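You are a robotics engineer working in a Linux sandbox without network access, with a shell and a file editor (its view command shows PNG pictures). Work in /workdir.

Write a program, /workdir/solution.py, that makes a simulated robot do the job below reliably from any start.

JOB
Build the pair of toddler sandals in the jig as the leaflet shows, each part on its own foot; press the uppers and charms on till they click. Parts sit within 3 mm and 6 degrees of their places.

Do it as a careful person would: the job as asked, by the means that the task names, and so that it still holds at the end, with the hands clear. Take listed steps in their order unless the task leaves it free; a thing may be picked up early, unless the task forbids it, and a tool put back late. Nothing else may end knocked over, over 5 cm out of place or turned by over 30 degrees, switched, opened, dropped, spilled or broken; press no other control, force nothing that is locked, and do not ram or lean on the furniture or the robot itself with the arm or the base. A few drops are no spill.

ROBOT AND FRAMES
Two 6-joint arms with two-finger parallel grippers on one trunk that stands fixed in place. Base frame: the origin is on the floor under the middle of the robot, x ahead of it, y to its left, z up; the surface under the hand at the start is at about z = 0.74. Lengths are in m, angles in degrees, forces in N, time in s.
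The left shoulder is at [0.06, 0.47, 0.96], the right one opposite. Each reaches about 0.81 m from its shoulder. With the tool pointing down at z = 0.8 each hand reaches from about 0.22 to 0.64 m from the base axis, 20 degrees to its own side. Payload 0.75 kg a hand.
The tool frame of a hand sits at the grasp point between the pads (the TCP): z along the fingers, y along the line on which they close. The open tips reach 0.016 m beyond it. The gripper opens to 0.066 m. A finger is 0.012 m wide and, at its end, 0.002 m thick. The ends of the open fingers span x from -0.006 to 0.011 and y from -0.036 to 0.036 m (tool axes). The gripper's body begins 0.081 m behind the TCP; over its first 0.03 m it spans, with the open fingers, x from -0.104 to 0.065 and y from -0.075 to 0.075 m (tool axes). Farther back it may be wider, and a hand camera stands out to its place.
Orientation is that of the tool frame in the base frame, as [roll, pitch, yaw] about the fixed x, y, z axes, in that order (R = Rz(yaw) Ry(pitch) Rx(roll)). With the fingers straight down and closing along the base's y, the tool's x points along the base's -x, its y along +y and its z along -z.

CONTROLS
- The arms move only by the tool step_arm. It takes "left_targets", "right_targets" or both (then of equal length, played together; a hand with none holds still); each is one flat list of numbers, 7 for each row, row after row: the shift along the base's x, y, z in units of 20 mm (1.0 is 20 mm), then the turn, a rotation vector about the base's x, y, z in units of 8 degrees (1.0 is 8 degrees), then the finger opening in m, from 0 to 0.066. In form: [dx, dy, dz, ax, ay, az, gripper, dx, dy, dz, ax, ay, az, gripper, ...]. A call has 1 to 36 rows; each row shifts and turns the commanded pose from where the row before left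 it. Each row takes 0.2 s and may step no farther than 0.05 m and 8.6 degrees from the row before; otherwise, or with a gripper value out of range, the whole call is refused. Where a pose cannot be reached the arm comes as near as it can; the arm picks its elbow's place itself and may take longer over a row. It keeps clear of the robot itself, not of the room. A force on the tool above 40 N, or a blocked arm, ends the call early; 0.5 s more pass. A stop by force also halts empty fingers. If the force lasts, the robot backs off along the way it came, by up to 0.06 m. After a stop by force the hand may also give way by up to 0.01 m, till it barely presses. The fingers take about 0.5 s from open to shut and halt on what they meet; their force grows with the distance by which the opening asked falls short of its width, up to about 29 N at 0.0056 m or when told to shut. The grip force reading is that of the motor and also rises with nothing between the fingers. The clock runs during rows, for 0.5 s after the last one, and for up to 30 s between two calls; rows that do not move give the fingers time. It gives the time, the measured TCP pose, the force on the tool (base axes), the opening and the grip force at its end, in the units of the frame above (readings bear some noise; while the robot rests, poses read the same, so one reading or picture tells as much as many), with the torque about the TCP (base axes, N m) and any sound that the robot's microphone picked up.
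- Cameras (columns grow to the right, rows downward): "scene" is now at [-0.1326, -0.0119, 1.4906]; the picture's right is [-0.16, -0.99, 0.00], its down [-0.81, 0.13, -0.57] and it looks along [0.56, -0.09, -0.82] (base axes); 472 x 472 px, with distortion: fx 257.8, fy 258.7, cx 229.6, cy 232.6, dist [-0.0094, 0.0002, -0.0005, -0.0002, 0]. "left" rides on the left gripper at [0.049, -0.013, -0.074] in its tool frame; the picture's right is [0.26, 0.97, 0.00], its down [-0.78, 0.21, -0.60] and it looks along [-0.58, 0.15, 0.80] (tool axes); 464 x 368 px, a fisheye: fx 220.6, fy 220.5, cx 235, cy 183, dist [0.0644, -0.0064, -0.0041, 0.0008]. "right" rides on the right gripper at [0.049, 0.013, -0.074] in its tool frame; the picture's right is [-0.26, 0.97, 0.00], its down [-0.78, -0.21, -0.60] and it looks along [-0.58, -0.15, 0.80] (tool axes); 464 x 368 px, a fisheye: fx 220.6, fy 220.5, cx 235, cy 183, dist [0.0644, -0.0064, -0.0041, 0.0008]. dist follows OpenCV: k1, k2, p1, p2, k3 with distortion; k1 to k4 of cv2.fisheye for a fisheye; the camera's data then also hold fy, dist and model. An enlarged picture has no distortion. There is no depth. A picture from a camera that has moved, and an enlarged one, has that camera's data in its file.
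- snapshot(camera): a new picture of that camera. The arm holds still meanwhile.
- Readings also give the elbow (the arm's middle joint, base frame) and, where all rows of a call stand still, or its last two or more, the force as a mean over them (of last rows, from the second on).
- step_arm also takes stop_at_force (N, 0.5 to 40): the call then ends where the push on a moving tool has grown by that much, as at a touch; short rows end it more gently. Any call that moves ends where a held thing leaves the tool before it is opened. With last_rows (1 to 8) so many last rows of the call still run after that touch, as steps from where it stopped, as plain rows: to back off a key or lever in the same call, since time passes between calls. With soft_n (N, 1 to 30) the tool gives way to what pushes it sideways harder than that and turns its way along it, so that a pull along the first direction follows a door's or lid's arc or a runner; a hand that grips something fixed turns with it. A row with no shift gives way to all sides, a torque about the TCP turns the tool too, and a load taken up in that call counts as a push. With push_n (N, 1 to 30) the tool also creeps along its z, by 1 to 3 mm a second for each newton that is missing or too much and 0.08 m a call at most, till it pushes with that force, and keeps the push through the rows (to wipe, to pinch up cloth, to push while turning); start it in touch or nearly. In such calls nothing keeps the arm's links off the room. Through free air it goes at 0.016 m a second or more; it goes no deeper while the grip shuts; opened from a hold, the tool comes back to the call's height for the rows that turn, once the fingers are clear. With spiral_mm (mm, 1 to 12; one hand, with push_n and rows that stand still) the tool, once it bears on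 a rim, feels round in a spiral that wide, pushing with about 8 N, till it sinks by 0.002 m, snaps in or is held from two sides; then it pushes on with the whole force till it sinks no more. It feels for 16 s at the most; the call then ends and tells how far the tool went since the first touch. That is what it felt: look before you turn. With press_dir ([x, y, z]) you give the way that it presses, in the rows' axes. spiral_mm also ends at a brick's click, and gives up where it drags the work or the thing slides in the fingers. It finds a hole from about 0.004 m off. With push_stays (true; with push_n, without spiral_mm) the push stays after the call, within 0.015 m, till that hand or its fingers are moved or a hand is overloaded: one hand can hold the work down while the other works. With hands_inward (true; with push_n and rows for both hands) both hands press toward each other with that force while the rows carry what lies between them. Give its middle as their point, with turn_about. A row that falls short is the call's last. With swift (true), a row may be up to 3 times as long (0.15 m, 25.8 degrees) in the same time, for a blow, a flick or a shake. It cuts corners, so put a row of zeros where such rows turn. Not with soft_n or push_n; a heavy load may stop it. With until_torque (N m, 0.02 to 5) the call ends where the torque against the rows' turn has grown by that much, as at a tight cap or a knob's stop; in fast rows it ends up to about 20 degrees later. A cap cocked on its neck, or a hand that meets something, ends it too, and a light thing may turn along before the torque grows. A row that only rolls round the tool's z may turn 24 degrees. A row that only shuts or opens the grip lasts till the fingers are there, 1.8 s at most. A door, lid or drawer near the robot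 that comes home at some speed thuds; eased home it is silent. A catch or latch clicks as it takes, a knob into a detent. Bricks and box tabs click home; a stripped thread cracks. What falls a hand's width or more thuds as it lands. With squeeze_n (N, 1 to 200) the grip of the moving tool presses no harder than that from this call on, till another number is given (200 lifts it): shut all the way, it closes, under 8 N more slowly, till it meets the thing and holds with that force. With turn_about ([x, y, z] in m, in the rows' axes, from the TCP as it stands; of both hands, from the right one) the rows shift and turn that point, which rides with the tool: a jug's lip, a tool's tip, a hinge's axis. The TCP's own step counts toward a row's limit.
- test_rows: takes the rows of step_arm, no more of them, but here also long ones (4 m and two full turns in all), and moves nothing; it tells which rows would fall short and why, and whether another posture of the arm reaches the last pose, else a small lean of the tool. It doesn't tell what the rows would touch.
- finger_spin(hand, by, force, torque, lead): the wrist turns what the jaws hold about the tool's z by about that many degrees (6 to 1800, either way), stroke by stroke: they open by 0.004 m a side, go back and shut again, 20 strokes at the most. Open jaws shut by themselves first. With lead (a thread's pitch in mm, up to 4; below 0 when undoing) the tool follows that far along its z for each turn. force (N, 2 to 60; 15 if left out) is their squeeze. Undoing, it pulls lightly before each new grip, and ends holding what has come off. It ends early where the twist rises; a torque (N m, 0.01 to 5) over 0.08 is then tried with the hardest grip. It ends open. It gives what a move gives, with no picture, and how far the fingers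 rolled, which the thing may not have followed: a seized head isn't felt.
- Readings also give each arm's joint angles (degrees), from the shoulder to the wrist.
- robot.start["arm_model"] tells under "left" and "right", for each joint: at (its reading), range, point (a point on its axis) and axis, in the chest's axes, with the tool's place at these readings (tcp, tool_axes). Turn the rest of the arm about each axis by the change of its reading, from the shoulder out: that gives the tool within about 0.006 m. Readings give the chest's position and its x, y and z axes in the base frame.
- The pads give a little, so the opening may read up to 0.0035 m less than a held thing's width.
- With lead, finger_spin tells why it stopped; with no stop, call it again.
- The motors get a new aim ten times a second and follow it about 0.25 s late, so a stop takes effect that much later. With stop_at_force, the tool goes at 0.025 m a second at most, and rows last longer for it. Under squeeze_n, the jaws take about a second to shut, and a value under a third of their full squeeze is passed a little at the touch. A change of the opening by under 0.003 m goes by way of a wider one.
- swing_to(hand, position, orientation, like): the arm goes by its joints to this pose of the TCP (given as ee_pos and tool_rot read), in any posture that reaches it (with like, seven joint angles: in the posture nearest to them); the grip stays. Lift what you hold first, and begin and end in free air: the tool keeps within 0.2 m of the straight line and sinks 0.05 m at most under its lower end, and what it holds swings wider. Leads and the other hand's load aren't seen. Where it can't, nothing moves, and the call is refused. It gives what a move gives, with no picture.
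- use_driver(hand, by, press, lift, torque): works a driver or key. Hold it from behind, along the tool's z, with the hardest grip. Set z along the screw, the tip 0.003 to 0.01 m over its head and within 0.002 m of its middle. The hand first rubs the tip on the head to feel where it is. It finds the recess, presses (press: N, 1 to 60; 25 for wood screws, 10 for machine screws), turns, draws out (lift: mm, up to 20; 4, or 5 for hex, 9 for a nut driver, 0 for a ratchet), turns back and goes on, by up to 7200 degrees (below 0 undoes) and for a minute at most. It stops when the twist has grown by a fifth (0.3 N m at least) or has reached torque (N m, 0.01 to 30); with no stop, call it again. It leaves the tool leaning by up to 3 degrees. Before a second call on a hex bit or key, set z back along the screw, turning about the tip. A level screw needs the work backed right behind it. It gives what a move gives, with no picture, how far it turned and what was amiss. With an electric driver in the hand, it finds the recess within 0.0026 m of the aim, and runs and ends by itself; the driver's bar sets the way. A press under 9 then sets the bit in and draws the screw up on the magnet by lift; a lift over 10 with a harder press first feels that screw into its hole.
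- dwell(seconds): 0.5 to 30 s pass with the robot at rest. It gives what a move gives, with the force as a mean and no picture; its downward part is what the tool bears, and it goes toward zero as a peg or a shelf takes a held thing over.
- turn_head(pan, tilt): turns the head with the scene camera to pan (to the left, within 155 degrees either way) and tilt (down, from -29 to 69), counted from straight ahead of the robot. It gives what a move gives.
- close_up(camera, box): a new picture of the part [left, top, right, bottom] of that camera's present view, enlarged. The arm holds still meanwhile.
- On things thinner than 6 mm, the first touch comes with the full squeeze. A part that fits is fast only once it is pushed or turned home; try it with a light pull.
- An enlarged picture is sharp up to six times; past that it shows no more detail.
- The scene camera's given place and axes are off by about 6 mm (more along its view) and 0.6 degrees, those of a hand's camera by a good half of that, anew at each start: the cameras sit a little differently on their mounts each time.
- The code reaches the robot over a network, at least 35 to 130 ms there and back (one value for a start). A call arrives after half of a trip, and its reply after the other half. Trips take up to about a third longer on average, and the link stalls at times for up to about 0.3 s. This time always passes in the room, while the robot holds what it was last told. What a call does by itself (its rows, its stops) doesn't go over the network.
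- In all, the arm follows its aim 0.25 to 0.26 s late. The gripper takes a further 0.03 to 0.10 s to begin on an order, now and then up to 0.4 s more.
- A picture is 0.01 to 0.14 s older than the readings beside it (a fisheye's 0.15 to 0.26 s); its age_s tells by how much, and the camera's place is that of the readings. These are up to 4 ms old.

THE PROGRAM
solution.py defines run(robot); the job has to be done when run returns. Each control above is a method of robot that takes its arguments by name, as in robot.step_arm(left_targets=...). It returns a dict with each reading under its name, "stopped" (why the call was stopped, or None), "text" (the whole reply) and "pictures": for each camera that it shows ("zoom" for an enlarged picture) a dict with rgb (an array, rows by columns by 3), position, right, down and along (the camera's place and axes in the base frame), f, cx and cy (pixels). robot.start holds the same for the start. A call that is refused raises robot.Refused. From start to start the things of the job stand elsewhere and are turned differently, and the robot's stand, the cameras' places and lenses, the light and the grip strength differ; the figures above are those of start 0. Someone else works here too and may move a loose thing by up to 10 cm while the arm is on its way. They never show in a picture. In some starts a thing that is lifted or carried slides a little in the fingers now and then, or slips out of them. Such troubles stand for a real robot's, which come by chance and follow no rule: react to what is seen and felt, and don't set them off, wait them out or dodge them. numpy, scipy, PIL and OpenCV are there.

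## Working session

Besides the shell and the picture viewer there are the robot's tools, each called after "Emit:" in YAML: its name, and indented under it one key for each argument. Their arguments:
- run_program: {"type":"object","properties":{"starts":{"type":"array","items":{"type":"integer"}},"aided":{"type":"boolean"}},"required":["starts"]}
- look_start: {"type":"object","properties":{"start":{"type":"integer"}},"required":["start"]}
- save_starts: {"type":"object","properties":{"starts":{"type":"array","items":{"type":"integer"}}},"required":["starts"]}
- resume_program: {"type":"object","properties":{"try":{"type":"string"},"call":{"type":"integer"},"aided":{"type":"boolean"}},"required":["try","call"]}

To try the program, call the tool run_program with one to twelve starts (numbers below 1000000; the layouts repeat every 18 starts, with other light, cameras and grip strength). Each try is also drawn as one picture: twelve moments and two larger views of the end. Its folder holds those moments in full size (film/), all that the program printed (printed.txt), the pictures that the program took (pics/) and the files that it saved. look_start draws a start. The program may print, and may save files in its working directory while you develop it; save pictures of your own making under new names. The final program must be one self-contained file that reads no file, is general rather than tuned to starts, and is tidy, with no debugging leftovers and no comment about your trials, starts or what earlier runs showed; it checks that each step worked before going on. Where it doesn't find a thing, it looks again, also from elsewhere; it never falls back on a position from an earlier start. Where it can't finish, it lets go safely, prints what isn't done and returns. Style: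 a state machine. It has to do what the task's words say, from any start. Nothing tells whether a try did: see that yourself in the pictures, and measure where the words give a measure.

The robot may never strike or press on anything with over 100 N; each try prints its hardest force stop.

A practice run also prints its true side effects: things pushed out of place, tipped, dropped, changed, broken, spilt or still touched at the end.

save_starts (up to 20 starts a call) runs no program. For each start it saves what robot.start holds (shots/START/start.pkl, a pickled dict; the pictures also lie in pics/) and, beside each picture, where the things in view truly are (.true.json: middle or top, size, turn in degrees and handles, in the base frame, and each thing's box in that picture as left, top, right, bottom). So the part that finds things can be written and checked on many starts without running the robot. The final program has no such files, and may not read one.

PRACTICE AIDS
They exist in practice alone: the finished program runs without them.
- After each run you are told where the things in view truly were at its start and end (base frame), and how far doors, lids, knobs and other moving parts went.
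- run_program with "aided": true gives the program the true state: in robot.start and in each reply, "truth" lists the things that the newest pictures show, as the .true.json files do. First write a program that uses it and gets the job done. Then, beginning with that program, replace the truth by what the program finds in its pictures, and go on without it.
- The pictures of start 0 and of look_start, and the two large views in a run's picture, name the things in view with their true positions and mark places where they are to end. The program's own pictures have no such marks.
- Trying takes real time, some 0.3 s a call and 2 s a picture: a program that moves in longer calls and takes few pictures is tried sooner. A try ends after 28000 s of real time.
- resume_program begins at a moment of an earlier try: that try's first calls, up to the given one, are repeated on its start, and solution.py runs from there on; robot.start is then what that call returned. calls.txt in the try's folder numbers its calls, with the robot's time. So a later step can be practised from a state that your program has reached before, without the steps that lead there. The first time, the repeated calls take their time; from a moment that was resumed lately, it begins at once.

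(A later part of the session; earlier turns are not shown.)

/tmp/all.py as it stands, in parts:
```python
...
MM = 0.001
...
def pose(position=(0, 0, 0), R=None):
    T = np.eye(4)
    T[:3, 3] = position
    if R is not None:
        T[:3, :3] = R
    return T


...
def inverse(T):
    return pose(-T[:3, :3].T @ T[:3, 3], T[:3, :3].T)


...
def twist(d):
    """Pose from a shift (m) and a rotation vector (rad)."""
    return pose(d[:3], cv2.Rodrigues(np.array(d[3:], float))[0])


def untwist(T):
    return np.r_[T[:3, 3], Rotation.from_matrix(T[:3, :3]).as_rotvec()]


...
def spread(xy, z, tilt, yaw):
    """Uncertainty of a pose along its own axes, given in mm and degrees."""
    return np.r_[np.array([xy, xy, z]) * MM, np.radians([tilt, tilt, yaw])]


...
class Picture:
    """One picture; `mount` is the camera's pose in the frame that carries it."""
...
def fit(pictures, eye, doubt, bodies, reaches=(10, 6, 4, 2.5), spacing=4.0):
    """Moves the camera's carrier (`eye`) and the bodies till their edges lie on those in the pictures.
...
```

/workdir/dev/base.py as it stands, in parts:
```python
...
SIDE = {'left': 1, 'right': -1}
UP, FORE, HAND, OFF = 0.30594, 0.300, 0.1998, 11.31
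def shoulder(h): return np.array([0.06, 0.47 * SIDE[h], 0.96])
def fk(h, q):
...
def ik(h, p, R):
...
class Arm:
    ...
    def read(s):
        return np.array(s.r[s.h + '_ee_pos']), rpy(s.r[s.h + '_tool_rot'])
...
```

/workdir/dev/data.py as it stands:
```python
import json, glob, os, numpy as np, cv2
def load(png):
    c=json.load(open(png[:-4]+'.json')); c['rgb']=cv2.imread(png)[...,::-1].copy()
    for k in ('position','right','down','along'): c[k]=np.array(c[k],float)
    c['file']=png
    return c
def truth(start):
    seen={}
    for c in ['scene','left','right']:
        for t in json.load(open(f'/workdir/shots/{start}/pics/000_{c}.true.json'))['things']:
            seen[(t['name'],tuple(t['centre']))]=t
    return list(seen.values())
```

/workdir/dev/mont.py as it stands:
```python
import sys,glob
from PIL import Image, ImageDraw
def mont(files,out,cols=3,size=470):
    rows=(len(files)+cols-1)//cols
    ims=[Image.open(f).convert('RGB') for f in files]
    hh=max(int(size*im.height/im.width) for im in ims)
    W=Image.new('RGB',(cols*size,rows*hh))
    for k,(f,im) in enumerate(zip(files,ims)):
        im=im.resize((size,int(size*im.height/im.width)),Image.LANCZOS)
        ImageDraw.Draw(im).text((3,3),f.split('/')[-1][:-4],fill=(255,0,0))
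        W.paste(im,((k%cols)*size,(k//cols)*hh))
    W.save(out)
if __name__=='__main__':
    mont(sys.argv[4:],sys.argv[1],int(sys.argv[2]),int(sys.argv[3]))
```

View /tmp/m1.png

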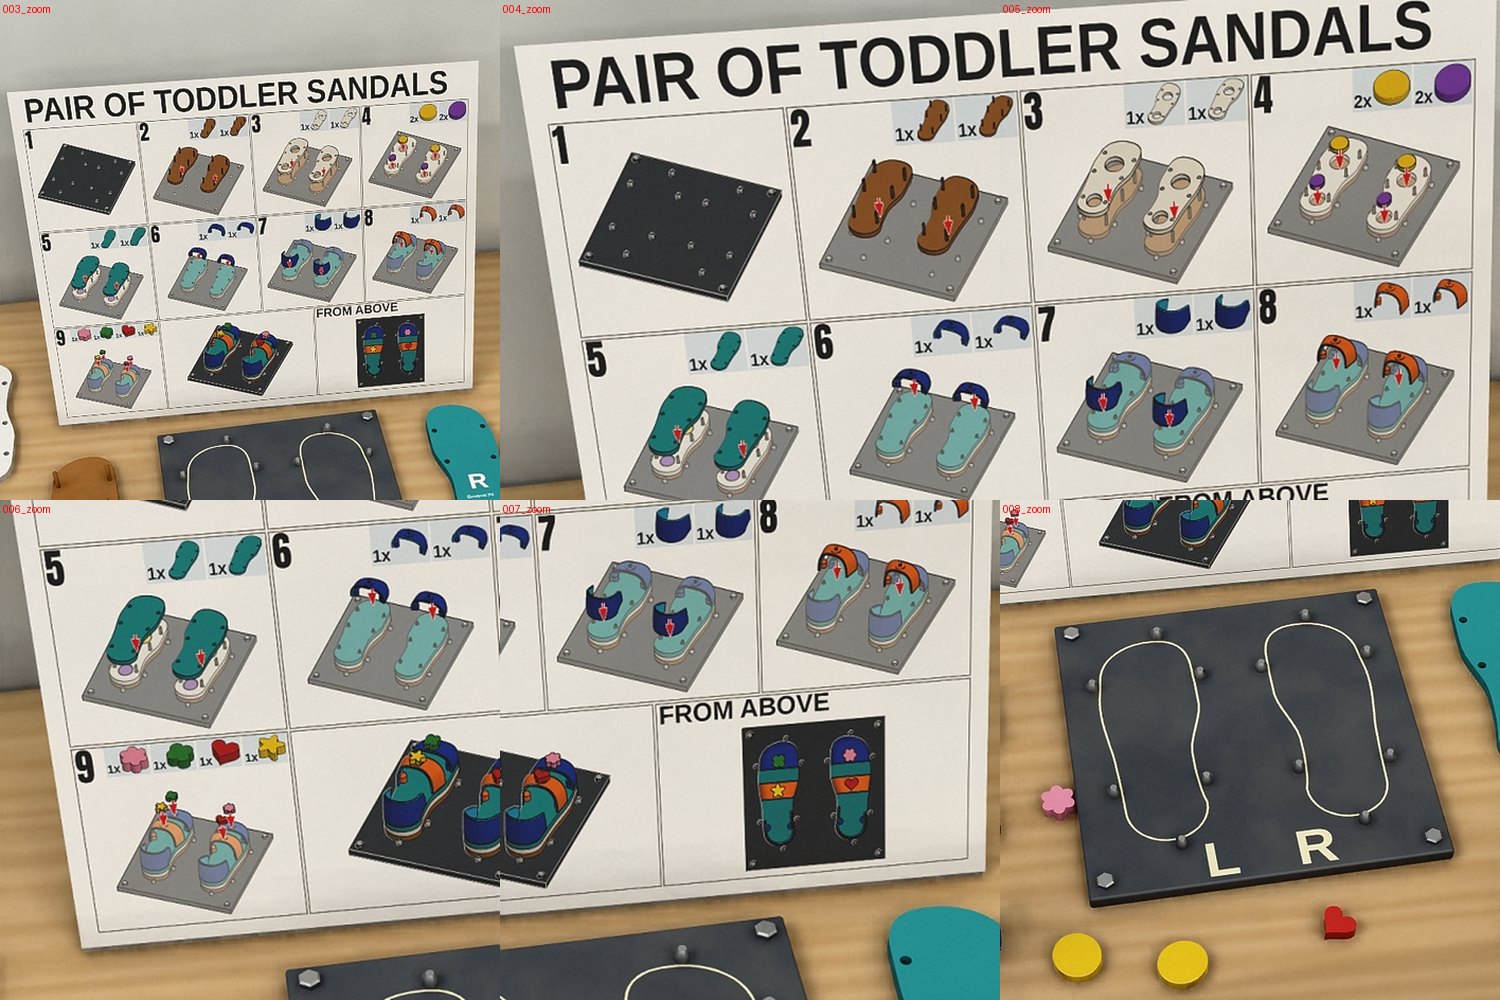

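View /tmp/m2.png

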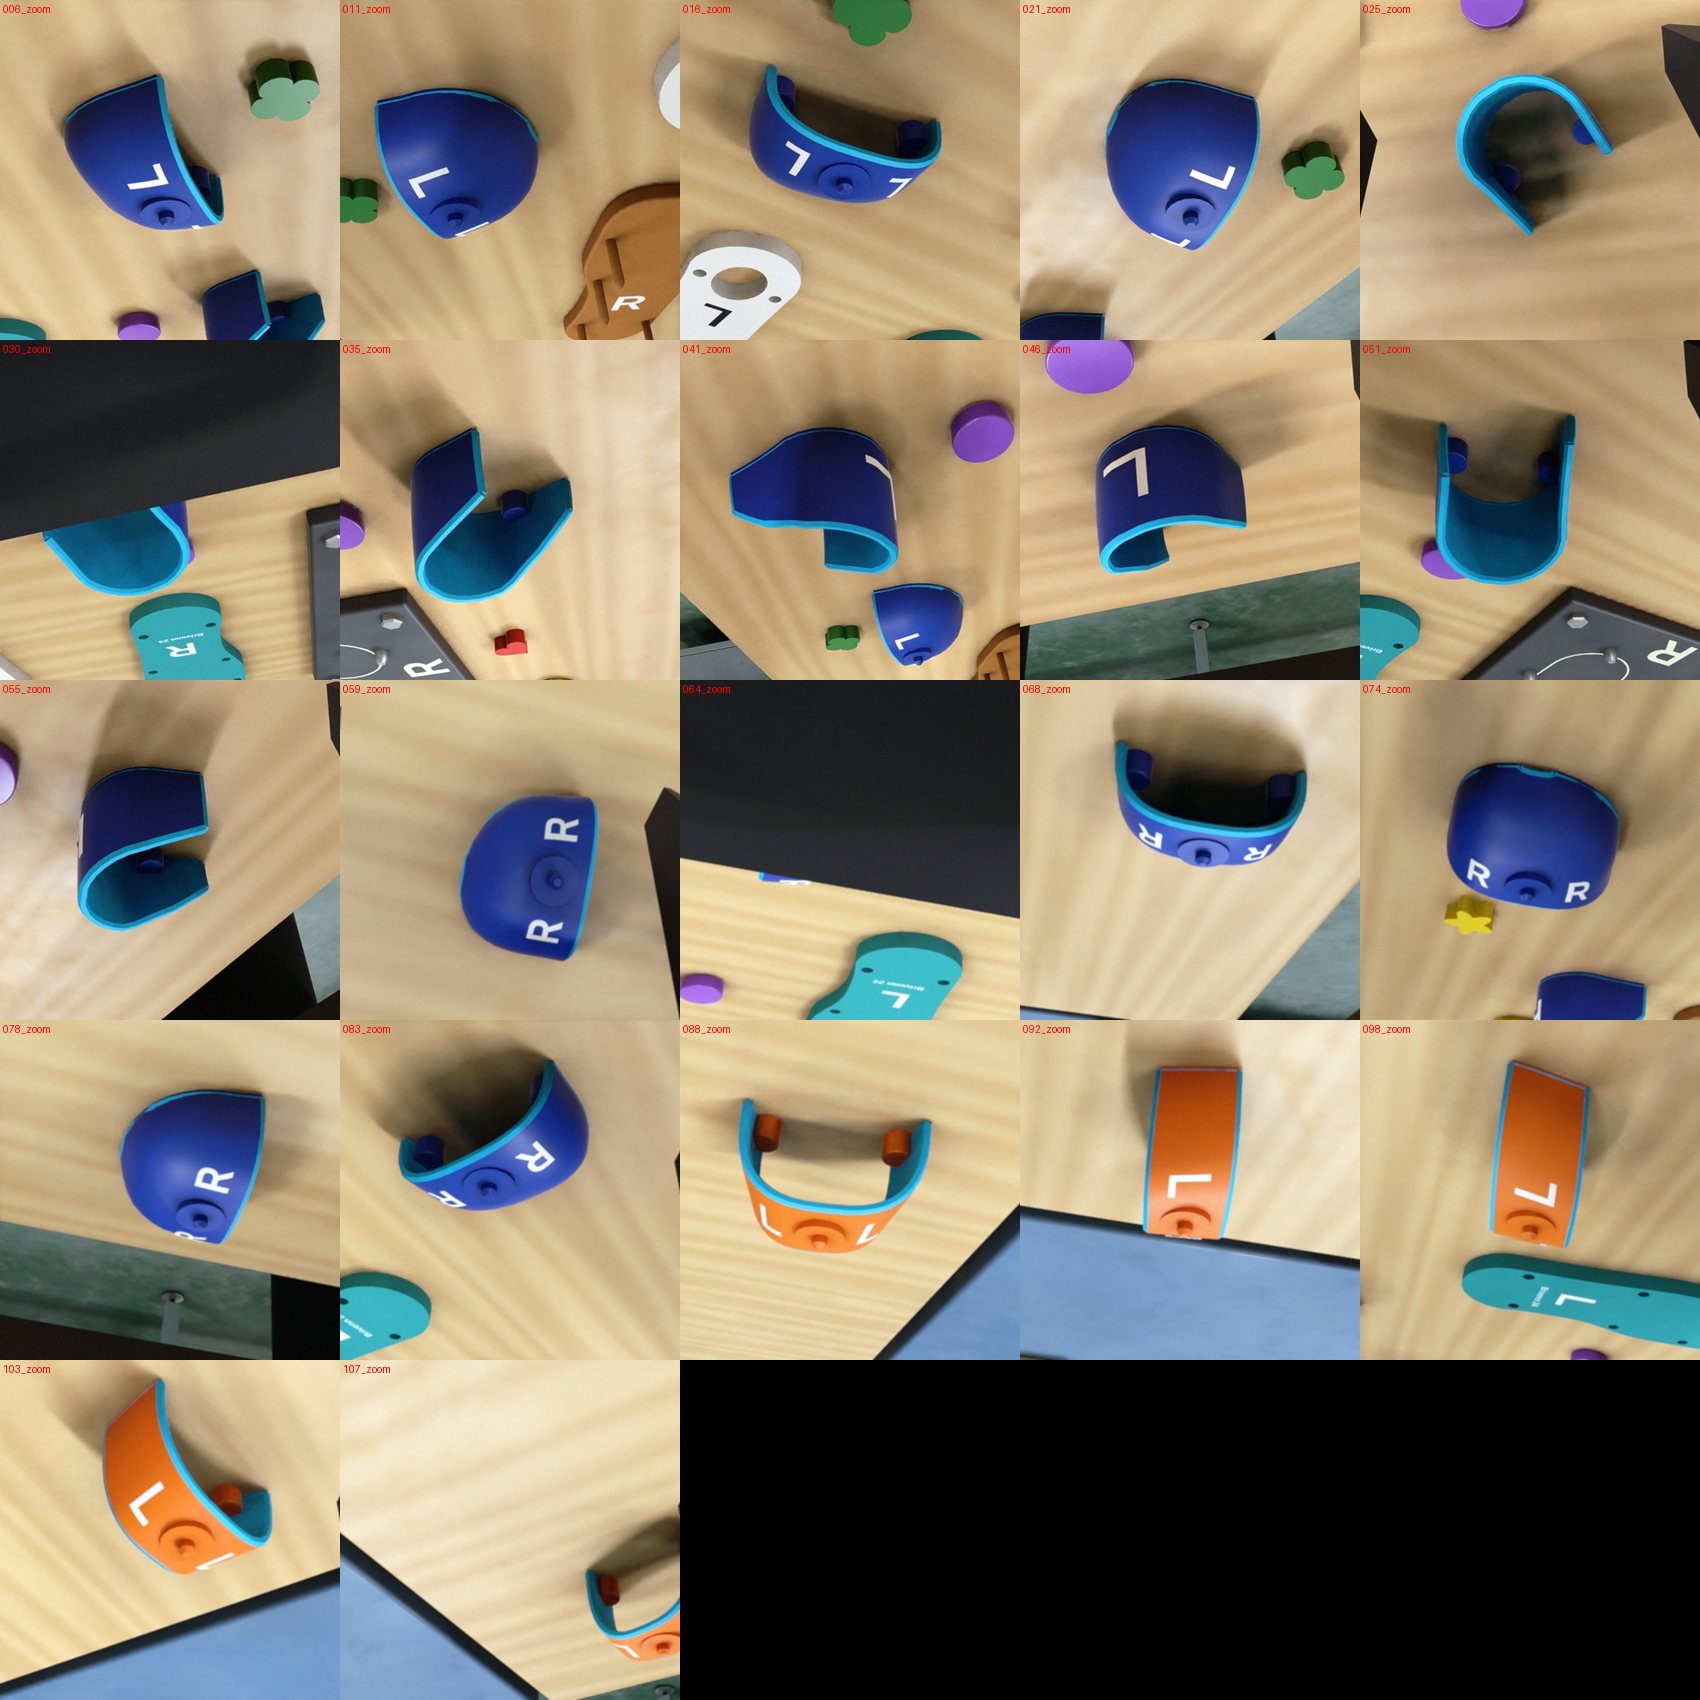

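```bash
cd /workdir && cat > /tmp/t.py <<'EOF'
exec(open('/workdir/dev/bundle.py').read())
from collections import defaultdict
D=defaultdict(set)
for s in range(18):
    for t in truth(s): D[t['name']].add(tuple(t['size']))
for k,v in D.items(): print(k,v)
print(truth(0)[0])
EOF
python3 /tmp/t.py; python3 dev/mont.py /tmp/m1.png 5 380 runs/006_start0/pics/*_zoom.png
```

```text
left outsole {(0.063, 0.159, 0.03)}
left midsole {(0.063, 0.159, 0.008)}
left footbed {(0.063, 0.159, 0.008)}
heel cushion {(0.022, 0.026, 0.008)}
ball cushion {(0.027, 0.029, 0.008)}
right outsole {(0.063, 0.159, 0.03)}
right midsole {(0.063, 0.159, 0.008)}
right footbed {(0.063, 0.159, 0.008)}
left toe cap {(0.062, 0.04, 0.034)}
clover charm {(0.019, 0.019, 0.008)}
left instep strap {(0.062, 0.024, 0.045)}
star charm {(0.022, 0.021, 0.008)}
left heel cup {(0.051, 0.052, 0.04)}
right toe cap {(0.062, 0.04, 0.034)}
flower charm {(0.022, 0.019, 0.008)}
{'name': 'left outsole', 'centre': [0.469, 0.074, 0.755], 'size': [0.063, 0.159, 0.03], 'yaw': -89.0, 'tilt': 0, 'foot_top_z': [0.74, 0.77], 'box': [334, 75, 371, 127]}
```

View /tmp/m1.png

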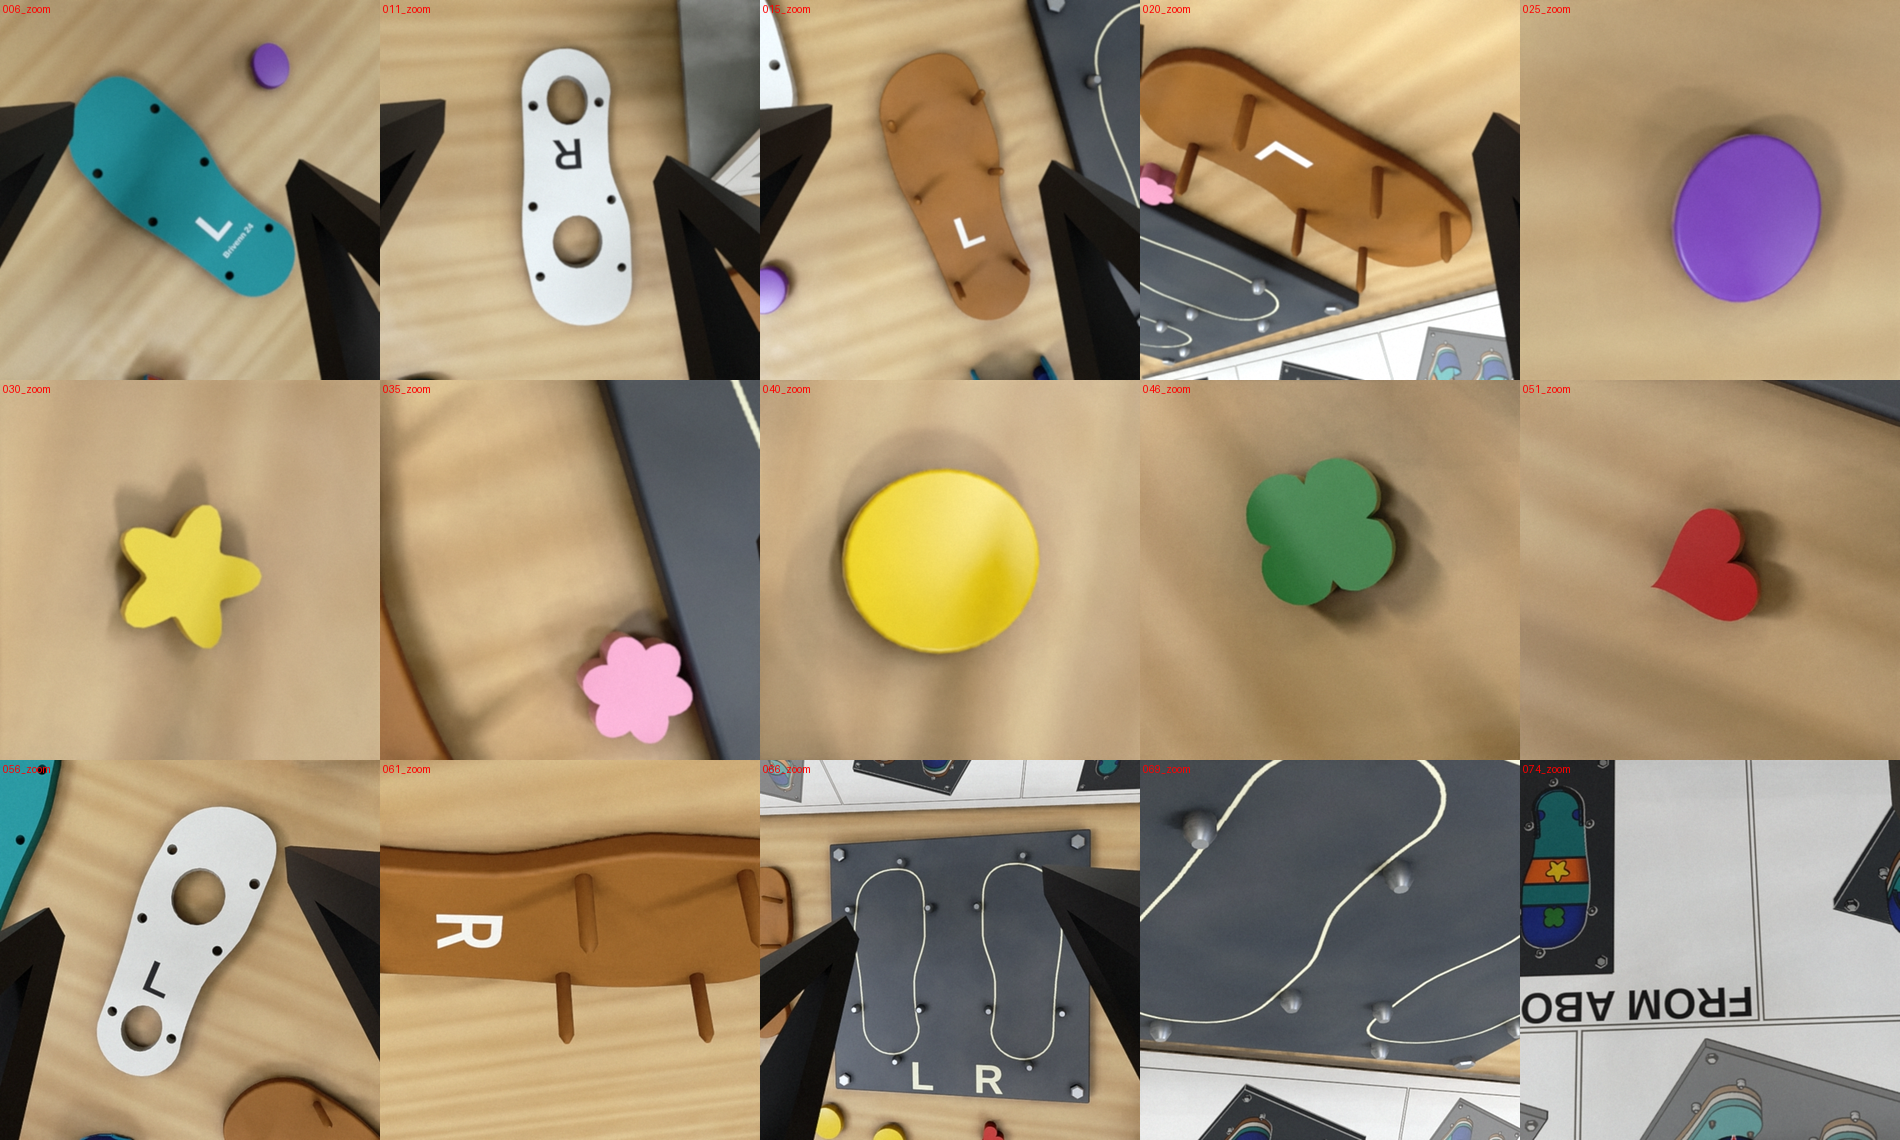

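```bash
cd /workdir && cat > /tmp/t.py <<'EOF'
exec(open('/workdir/dev/bundle.py').read())
exec(open('/workdir/dev/base.py').read().replace('UP, FORE','UPPER, FORE').replace('UP]','UPPER]').replace('UP *','UPPER *').replace('* UP ','* UPPER ').replace('UP +','UPPER +').replace('UPPER * UP ','UPPER * UPPER '))
V=pickle.load(open('/tmp/V.pkl','rb'))
out=[]
for v in V:
    if not v.get('hand'): continue
    p=v['pics'][0]
    eye,C=fit(v['pics'],v['eye'],v['doubt'],v['B'],(5,3))
    d=untwist(eye@inverse(p.stated))
    print(v['name'],p.stated[:3,3].round(3),((eye[:3,3]-p.stated[:3,3])*1000).round(1),np.degrees(d[3:]).round(2),'sd',(np.sqrt(np.diag(C))[:3]*1000).round(1),[(b.key[0],b.seen,round(b.support,2)) for b in v['B'] if b.seen>30][:3])
EOF
python3 /tmp/t.py
```

```text
005s/006_zoom [ 0.28 -0.61  0.89] [-4.8  1.1 -0.3] [-1.57  0.15  2.08] sd [0.6 0.4 0.4] [('toe cap', 347, np.float64(0.76)), ('clover', 80, np.float64(0.45)), ('heel cup', 131, np.float64(0.56))]
005s/011_zoom [ 0.35 -0.24  0.89] [ 2.5  1.3 -1. ] [-0.13 -0.98  1.89] sd [0.9 0.4 0.3] [('outsole', 147, np.float64(0.8)), ('toe cap', 305, np.float64(0.76)), ('clover', 40, np.float64(0.82))]
005s/016_zoom [ 0.2  -0.51  0.9 ] [ 0.2  3.  -4.1] [-0.75 -0.55  1.99] sd [0.6 0.3 0.3] [('midsole', 181, np.float64(0.9)), ('toe cap', 433, np.float64(0.74)), ('clover', 48, np.float64(0.96))]
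005s/021_zoom [ 0.4  -0.55  0.9 ] [-2.2  3.1 -1.1] [-2.07  0.26  2.39] sd [1.  0.6 0.3] [('toe cap', 329, np.float64(0.73)), ('clover', 69, np.float64(0.49)), ('heel cup', 43, np.float64(0.98))]
005s/025_zoom [ 0.29 -0.32  0.93] [-6.7  4.  -6.5] [0.17 0.36 1.32] sd [0.5 0.5 0.2] [('heel cup', 275, np.float64(0.68))]
005s/035_zoom [ 0.26 -0.48  0.89] [-6.9  0.9  1.8] [-1.62 -0.64  1.79] sd [1.1 0.6 0.4] [('heel cup', 287, np.float64(0.62)), ('jig', 162, np.float64(0.62)), ('heart', 39, np.float64(0.97))]
005s/041_zoom [ 0.33 -0.11  0.89] [-1.6 -2.3 -4.7] [-0.17 -1.25  2.1 ] sd [0.5 0.3 0.3] [('heel cushion', 68, np.float64(0.28)), ('toe cap', 167, np.float64(0.74)), ('clover', 38, np.float64(0.84))]
005s/046_zoom [ 0.45 -0.32  0.89] [-7.3  0.6 -5.1] [-0.98 -0.66  1.71] sd [0.8 0.4 0.3] [('heel cushion', 56, np.float64(0.77)), ('heel cup', 299, np.float64(0.71))]
005s/051_zoom [ 0.17 -0.37  0.9 ] [-1.7  7.5 -6. ] [ 0.41 -1.64  1.7 ] sd [0.7 0.5 0.4] [('footbed', 57, np.float64(0.82)), ('heel cup', 336, np.float64(0.47)), ('jig', 219, np.float64(0.69))]
005s/055_zoom [ 0.37 -0.41  0.9 ] [-10.4   0.2  -2. ] [-0.72 -1.59  0.45] sd [1.1 0.4 0.3] [('heel cup', 318, np.float64(0.61))]
005s/059_zoom [0.28 0.25 0.92] [1.4 2.6 2.1] [ 1.39 -1.91  0.08] sd [0.9 0.9 0.3] [('toe cap', 351, np.float64(0.71))]
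005s/068_zoom [0.31 0.04 0.88] [ 0.5  2.6 -0.8] [ 0.85  1.5  -0.94] sd [1.7 0.6 0.5] [('toe cap', 432, np.float64(0.65))]
005s/074_zoom [0.24 0.42 0.89] [5.3 4.4 1.6] [-0.29  1.25 -1.64] sd [1.4 0.9 0.5] [('star', 54, np.float64(0.96)), ('toe cap', 350, np.float64(0.3))]
005s/078_zoom [0.45 0.26 0.89] [ 4.7  2.  -0.3] [-0.58  1.29 -0.88] sd [1.3 0.7 0.4] [('toe cap', 314, np.float64(0.78))]
005s/083_zoom [0.2  0.11 0.89] [-1.3  7.1 -0.8] [ 0.51  0.1  -1.17] sd [0.8 0.5 0.4] [('footbed', 89, np.float64(0.48)), ('toe cap', 451, np.float64(0.71))]
005s/088_zoom [0.16 0.38 0.88] [2.6 6.4 0.9] [ 1.22  0.89 -0.26] sd [1.4 0.6 0.4] [('strap', 482, np.float64(0.76))]
005s/092_zoom [0.4  0.23 0.88] [-2.3 -3.3 -3.9] [ 1.94  1.62 -1.09] sd [1.6 1.1 0.4] [('strap', 341, np.float64(0.77))]
005s/098_zoom [0.34 0.59 0.88] [3.7 1.7 0.5] [-0.84  0.44 -1.33] sd [0.9 0.4 0.3] [('footbed', 245, np.float64(0.73)), ('strap', 352, np.float64(0.81))]
005s/103_zoom [0.29 0.29 0.9 ] [13.   7.5  1.3] [ 0.6   1.71 -0.73] sd [0.9 0.5 0.3] [('strap', 436, np.float64(0.7))]
006s/006_zoom [0.47 0.3  0.94] [ 0.4 -2.6  1. ] [-0.03  0.11 -1.47] sd [1.4 1.4 0.2] [('footbed', 286, np.float64(0.96)), ('heel cushion', 39, np.float64(0.46))]
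006s/011_zoom [0.63 0.2  0.94] [ 3.6 -1.4 -3. ] [ 1.4   0.98 -1.08] sd [1.4 0.8 0.2] [('outsole', 47, np.float64(0.0)), ('midsole', 445, np.float64(0.99))]
006s/015_zoom [0.49 0.1  0.94] [ 4.8  3.4 -1.7] [ 0.53  0.72 -0.5 ] sd [1.2 0.9 0.2] [('outsole', 242, np.float64(0.99)), ('midsole', 56, np.float64(0.77)), ('jig', 240, np.float64(0.55))]
006s/020_zoom [0.35 0.21 0.87] [4.1 5.8 0.7] [ 0.8   0.77 -1.49] sd [1.  0.3 0.3] [('outsole', 360, np.float64(0.87)), ('jig', 402, np.float64(0.61))]
006s/025_zoom [0.46 0.22 0.9 ] [-19.7 -13.6  -8. ] [ 7.01 -8.95  0.83] sd [3.6 2.5 0.2] [('heel cushion', 158, np.float64(0.99))]
006s/030_zoom [0.29 0.15 0.9 ] [-21.1   1.5   2.3] [-1.02 -7.06 -1.64] sd [1.  1.4 0.3] [('star', 166, np.float64(0.99))]
006s/035_zoom [0.46 0.04 0.9 ] [-27.5 -17.4  -0.7] [  7.62 -10.5   -0.54] sd [5.2 5.3 1.3] [('flower', 115, np.float64(0.65))]
006s/040_zoom [0.34 0.01 0.9 ] [-10.4   8.3  -6. ] [-3.57 -3.32 -9.58] sd [1.4 1.7 0.1] [('ball cushion', 182, np.float64(0.96))]
006s/046_zoom [ 0.29 -0.46  0.91] [-18.1   7.   -8. ] [-4.83 -5.31  1.55] sd [1.8 2.2 0.2] [('clover', 166, np.float64(0.96))]
006s/051_zoom [ 0.33 -0.17  0.91] [-16.7  18.4  -4.5] [-6.97 -4.75  0.25] sd [5.6 5.4 0.3] [('heart', 107, np.float64(0.99))]
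006s/056_zoom [ 0.48 -0.45  0.94] [-3.1 10.2 -6.6] [-5.05 -0.18  0.96] sd [1.3 0.8 0.1] [('midsole', 399, np.float64(0.98)), ('outsole', 66, np.float64(0.68)), ('footbed', 61, np.float64(0.75))]
006s/061_zoom [ 0.19 -0.53  0.87] [ 0.1  2.  -6.9] [-1.91 -1.43  1.87] sd [1.4 0.5 0.5] [('outsole', 386, np.float64(0.97))]
006s/066_zoom [ 0.48 -0.15  0.99] [-0.5  2.8 -4.7] [-0.33 -1.04  2.51] sd [0.6 0.8 0.1] [('outsole', 64, np.float64(0.45)), ('jig', 956, np.float64(0.87))]
006s/069_zoom [ 0.29 -0.26  0.86] [ 0.2  7.5 -4.4] [ 0.63 -1.43  2.12] sd [4.2 1.5 2.6] [('jig', 738, np.float64(0.87))]
004/017_right [ 0.4  -0.1   0.91] [ 0.4  5.9 -4.4] [ 0.07 -2.27  1.61] sd [0.6 0.4 0.4] [('outsole', 58, np.float64(0.95)), ('midsole', 31, np.float64(0.87)), ('midsole', 80, np.float64(0.26))]
004/020_right [ 0.39 -0.1   0.85] [-0.5  6.  -3.3] [ 0.2  -1.93  2.61] sd [1.3 0.5 1.1] [('midsole', 73, np.float64(0.22)), ('footbed', 65, np.float64(0.55)), ('jig', 439, np.float64(0.91))]
004/024_right [ 0.48 -0.13  0.93] [-5.9  2.8 -4.2] [-0.11 -1.12  1.91] sd [0.5 0.4 0.1] [('outsole', 121, np.float64(0.6)), ('midsole', 33, np.float64(0.85)), ('footbed', 142, np.float64(0.52))]
004/027_right [ 0.47 -0.09  0.9 ] [-3.4  4.  -4.5] [-0.23 -0.84  2.47] sd [0.5 0.7 0.1] [('outsole', 144, np.float64(0.41)), ('midsole', 61, np.float64(0.84)), ('jig', 867, np.float64(0.76))]
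004/030_right [ 0.47 -0.16  0.88] [-5.2  4.  -5.6] [-0.12 -0.49  2.08] sd [0.4 0.4 0.1] [('outsole', 85, np.float64(0.49)), ('footbed', 118, np.float64(0.45)), ('jig', 922, np.float64(0.77))]
004/035_right [ 0.48 -0.11  0.9 ] [-4.2  1.7 -4.9] [-0.5  -1.34  1.54] sd [0.5 0.5 0.1] [('outsole', 98, np.float64(0.98)), ('footbed', 125, np.float64(0.1)), ('jig', 806, np.float64(0.79))]
004/039_right [ 0.48 -0.1   0.92] [-1.8  1.4 -7.8] [-1.17 -1.88  0.89] sd [0.6 0.5 0.1] [('footbed', 130, np.float64(0.75)), ('heel cup', 59, np.float64(0.49)), ('jig', 786, np.float64(0.82))]
004/044_right [ 0.46 -0.12  0.97] [-6.5  0.7 -3.5] [-0.24 -1.26  1.44] sd [0.5 0.5 0.2] [('outsole', 104, np.float64(0.81)), ('footbed', 44, np.float64(0.64)), ('midsole', 44, np.float64(0.93))]
```

```bash
cd /workdir && cat > /tmp/t.py <<'EOF'
exec(open('/workdir/dev/bundle.py').read())
from scipy.optimize import least_squares
B={}; exec(open('/workdir/dev/base.py').read(),B); fk,ik,SIDE=B['fk'],B['ik'],B['SIDE']
V=pickle.load(open('/tmp/V.pkl','rb'))
st=pickle.load(open('shots/0/start.pkl','rb'))
M={}
for h in SIDE:
    M[h]=inverse(pose(st[h+'_ee_pos'],B['rpy'](st[h+'_tool_rot'])))@Picture(st['pictures'][h]).stated
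    print(M[h].round(4).tolist())
obs=[]
for v in V:
    if not v.get('hand'): continue
    p=v['pics'][0]
    if max(b.seen*b.support for b in v['B'])<200: continue
    n=int(v['name'][5:8]) if v['name'][3]=='s' else int(v['name'][4:7])
    h='right' if v['name'].startswith('004') or (v['name'].startswith('005') and n<58) or (v['name'].startswith('006') and n>44) else 'left'
    eye,C=fit(v['pics'],v['eye'],spread(30,30,10,10),v['B'],(5,3))
    T=p.stated@inverse(M[h]); q=ik(h,T[:3,3],T[:3,:3])
    obs.append((h,v['name'],q,eye,C))
pickle.dump((M,obs),open('/tmp/obs.pkl','wb'))
EOF
python3 /tmp/t.py
cat > /tmp/t2.py <<'EOF'
exec(open('/workdir/dev/lib.py').read())
from scipy.optimize import least_squares
B={}; exec(open('/workdir/dev/base.py').read(),B); fk,ik,SIDE=B['fk'],B['ik'],B['SIDE']
M,obs=pickle.load(open('/tmp/obs.pkl','rb'))
I=[0,1,3,4,5,6]
def lever(h,q):
    def pot(q):
        p,R=fk(h,q); w=p-0.1998*R[:,2]; 
        return p[2]*0.35+w[2]*0.65
    return np.array([(pot(q+np.eye(7)[i]*0.01)-pot(q))/np.radians(0.01) for i in I])
for h in SIDE:
    O=[o for o in obs if o[0]==h]
    for mode in range(4):
        def res(x,raw=False):
            r=[];rr=[]
            for _,n,q,eye,C in O:
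                dq=np.zeros(7); dq[I]=x[:6]; L=lever(h,q)
                if mode>=1: dq[I]-=x[12:18]*L/np.array([1,0.5,0.3,0.07,0.07,1])
                if mode>=2: dq[I]-=x[18:24]*np.tanh(L/0.01)
                p,R=fk(h,q+dq); T=pose(p,R)@M[h]@twist(np.r_[x[6:9]*MM,np.radians(x[9:12])])
                if mode>=3: T=twist(np.r_[x[24:27]*MM,0,0,0])@T
                e=untwist(inverse(eye)@T); CC=C*2+np.diag(spread(0.4,0.4,0.15,0.15)**2)
                r.append(np.linalg.solve(np.linalg.cholesky(CC),e)); rr.append(np.r_[eye[:3,:3]@(e[:3]+np.cross(e[3:],[0,0,0.13]))*1000,np.degrees(eye[:3,:3]@e[3:])])
            if raw: return np.array(rr)
            return np.r_[np.concatenate(r),x[:6]/2,x[6:9]/3,x[9:12]/0.5,x[12:24]/1,x[24:]/3]
        s=least_squares(res,np.zeros(27),loss='soft_l1')
        print(h,mode,round(s.cost,1),len(O),'dq',s.x[:6],'mount',s.x[6:12],'flex',s.x[12:18],'play',s.x[18:24],s.x[24:]); print('   median abs',np.median(np.abs(res(s.x,True)),0))
        if mode==2:
            for o,r in zip(O,res(s.x,True)): print('     ',o[1],o[2].round(0),r)
EOF
python3 /tmp/t2.py
```

```text
[[0.2569, -0.7758, -0.5763, 0.0479], [0.9664, 0.2065, 0.1528, -0.0129], [0.0005, -0.5962, 0.8028, -0.0739], [0.0, 0.0, 0.0, 1.0]]
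[[-0.2563, -0.7761, -0.5761, 0.048], [0.9666, -0.2053, -0.1533, 0.0133], [0.0007, -0.5962, 0.8029, -0.0748], [0.0, 0.0, 0.0, 1.0]]
left 0 83.3 12 dq [-0.54  0.32 -0.56  0.27  1.4  -1.71] mount [ 1.91  0.32  0.17  0.17 -0.02  0.04] flex [0. 0. 0. 0. 0. 0.] play [0. 0. 0. 0. 0. 0.] [0. 0. 0.]
   median abs [0.53 1.07 0.5  0.39 0.35 0.15]
left 1 81.3 12 dq [-0.52  0.36 -0.22  0.26  1.38 -1.66] mount [ 1.84  0.74 -0.22  0.17 -0.    0.05] flex [ 0.    0.1  -0.51 -0.3  -0.2   0.  ] play [0. 0. 0. 0. 0. 0.] [0. 0. 0.]
   median abs [0.51 1.28 0.56 0.47 0.33 0.15]
left 2 81.2 12 dq [-0.52  0.26 -0.16  0.26  1.4  -1.66] mount [ 1.83  0.71 -0.18  0.15 -0.    0.05] flex [ 0.    0.13 -0.53 -0.15 -0.51 -0.  ] play [-0.    0.06 -0.04 -0.03  0.12  0.  ] [0. 0. 0.]
   median abs [0.52 1.29 0.57 0.45 0.33 0.15]
      005s/059_zoom [ 65.   6.   0. 141. -65.  35. -59.] [-0.15 -2.31 -0.49  0.47  1.07 -0.07]
      005s/068_zoom [ 61.  37.   0.  83. -10.  79. 154.] [-0.49 -0.13  0.09  0.03 -0.22  0.19]
      005s/078_zoom [  30.   27.    0.   99.    8.   68. -153.] [-2.96 -1.26 -0.65  0.43 -0.21 -0.24]
      005s/083_zoom [ 66.  17.   0. 116. -12.  52. 119.] [ 0.5  -2.35  0.76  0.67  0.69  0.37]
      005s/088_zoom [ 41. -19.   0. 166. -51.  21.  87.] [ 0.54 -0.68  1.53  0.56 -0.69 -0.01]
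      005s/092_zoom [ 36.  24.   0. 106. -18.  63. 135.] [ 0.29  4.76  0.87 -1.27 -0.15  0.48]
      005s/098_zoom [ -22.   11.    0.  128.   24.   52. -128.] [-0.69 -0.07 -0.23 -0.05 -0.2   0.12]
      005s/103_zoom [ 33.   5.   0. 133. -15.  41.  89.] [-13.07  -2.88  -0.28   0.19  -0.43  -0.03]
      006s/006_zoom [ 13.  16.   0. 120.  54.  31.  89.] [-0.54  1.1  -0.11 -0.52 -0.22  0.06]
      006s/011_zoom [  28.   43.    0.   70.   -8.   33. -166.] [-0.32  2.83  1.   -0.27 -0.54  0.41]
      006s/015_zoom [  45.   32.    0.   91.  -20.   25. -149.] [-0.19 -0.25 -0.29  0.92 -0.69  0.09]
      006s/020_zoom [ 40.  25.   0. 107.  14.  30. -31.] [ 0.71 -1.31 -0.65 -0.02 -0.02  0.35]
left 3 65.9 12 dq [ 0.   -0.19  0.17  0.29  1.21 -1.18] mount [ 1.19  1.2  -2.12  0.18  0.1   0.12] flex [-0.    0.42 -0.38  0.27  0.08  0.  ] play [ 0.   -0.05  0.04  0.01 -0.16 -0.  ] [ 4.8   1.88 -1.62]
   median abs [0.9  0.38 0.37 0.39 0.23 0.18]
right 0 82.4 18 dq [ 0.75 -0.21  0.78 -1.51 -1.53  0.09] mount [ 3.59 -0.17  4.25 -0.26  0.32  0.14] flex [0. 0. 0. 0. 0. 0.] play [0. 0. 0. 0. 0. 0.] [0. 0. 0.]
   median abs [0.94 0.55 0.65 0.15 0.27 0.18]
right 1 80.6 18 dq [ 0.76 -0.44  0.99 -1.51 -1.49  0.08] mount [ 3.49 -0.24  4.34 -0.21  0.32  0.14] flex [ 0.    0.24 -0.26  0.11 -0.19  0.  ] play [0. 0. 0. 0. 0. 0.] [0. 0. 0.]
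   median abs [0.96 0.49 0.61 0.14 0.27 0.16]
right 2 77.9 18 dq [ 0.75 -0.38  0.73 -1.53 -1.47  0.08] mount [ 3.5  -0.2   4.37 -0.23  0.32  0.14] flex [ 0.    0.29 -0.18 -1.69  0.29 -0.  ] play [ 0.   -0.09  0.17  0.54 -0.16  0.  ] [0. 0. 0.]
   median abs [0.9  0.49 0.63 0.16 0.24 0.16]
      005s/006_zoom [ -31.    5.    0.  136.   22.   51. -137.] [ 0.82  3.93 -2.7   0.23  0.14 -0.24]
      005s/011_zoom [ 39.  17.   0. 118. -18.  60. 140.] [-1.75 -3.75 -1.97 -0.18 -0.35  0.22]
      005s/016_zoom [ -9. -14.   0. 157.  15.  33. -67.] [-0.04 -0.44 -0.43 -0.28 -0.31 -0.08]
      005s/021_zoom [  -9.   12.    0.  124.    7.   53. -149.] [-1.05  1.   -1.9   0.73 -0.5  -0.51]
      005s/041_zoom [ 55.  29.   0.  96. -12.  72. 150.] [ 1.07  0.12  1.14  0.03 -0.24 -0.22]
      005s/046_zoom [  23.   24.    0.  104.    6.   66. -160.] [ 2.72 -1.84  0.92 -0.2  -0.37  0.04]
      006s/056_zoom [ -4.  11.   0. 127.  58.  22.  95.] [ 0.05 -3.53 -0.37  2.66  0.15  0.03]
      006s/061_zoom [-28. -11.   0. 160.  37.  16. -63.] [-0.24  0.44  0.72  0.33  1.16 -0.06]
      006s/066_zoom [  46.   24.    0.   94.  -33.   38. -122.] [-3.98  0.8   0.31 -0.04  0.13 -0.45]
      006s/069_zoom [ 41.  13.   0. 131.  -1.  11.   1.] [-1.52 -1.95  1.21 -0.22  0.04  0.  ]
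      004/017_right [ 45.  37.   0.  77. -12.  57.  50.] [ 0.07  0.   -1.54  0.09  0.52  0.07]
      004/020_right [ 49.  37.   0.  89. -37.  39.  75.] [-0.63  0.35 -0.82  0.11  0.69  0.04]
      004/024_right [  49.   36.    0.   85.  -31.   47. -112.] [ 0.47  0.09 -0.08 -0.15  0.24  0.19]
      004/027_right [  53.   43.    0.   79.  -40.   45. -101.] [-1.96 -0.23 -0.01 -0.03  0.13 -0.17]
      004/030_right [ 48.  36.   0.  97. -49.  35. -95.] [-0.97 -0.28  0.52 -0.04  0.29  0.36]
      004/035_right [ 41.  33.   0.  95.   2.  26. 174.] [ 0.71 -0.54  0.48 -0.19 -0.16  0.01]
      004/039_right [ 33.  37.   0.  85.  33.  46. 104.] [ 0.16 -0.21  0.17 -0.14  0.07 -0.16]
      004/044_right [  49.   31.    0.   80.  -17.   61. -124.] [ 1.63  1.15 -0.55 -0.08  0.09  0.16]
right 3 69.2 18 dq [ 0.49 -0.02  0.11 -1.53 -1.12 -0.15] mount [ 3.91  0.06  4.56 -0.3   0.3   0.11] flex [ 0.    0.08 -0.1  -1.12  0.34 -0.  ] play [ 0.   -0.01  0.03  0.31 -0.16 -0.  ] [-3.75  0.53 -1.32]
   median abs [0.64 0.45 0.47 0.16 0.18 0.13]
```

```bash
cd /workdir && python3 dev/mont.py /tmp/m1.png 3 600 runs/004_start0/pics/{005,008,012,006,009,013}_zoom.png runs/004_start0/pics/{100,102,104}_right.png
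```

```text
(no output)
```

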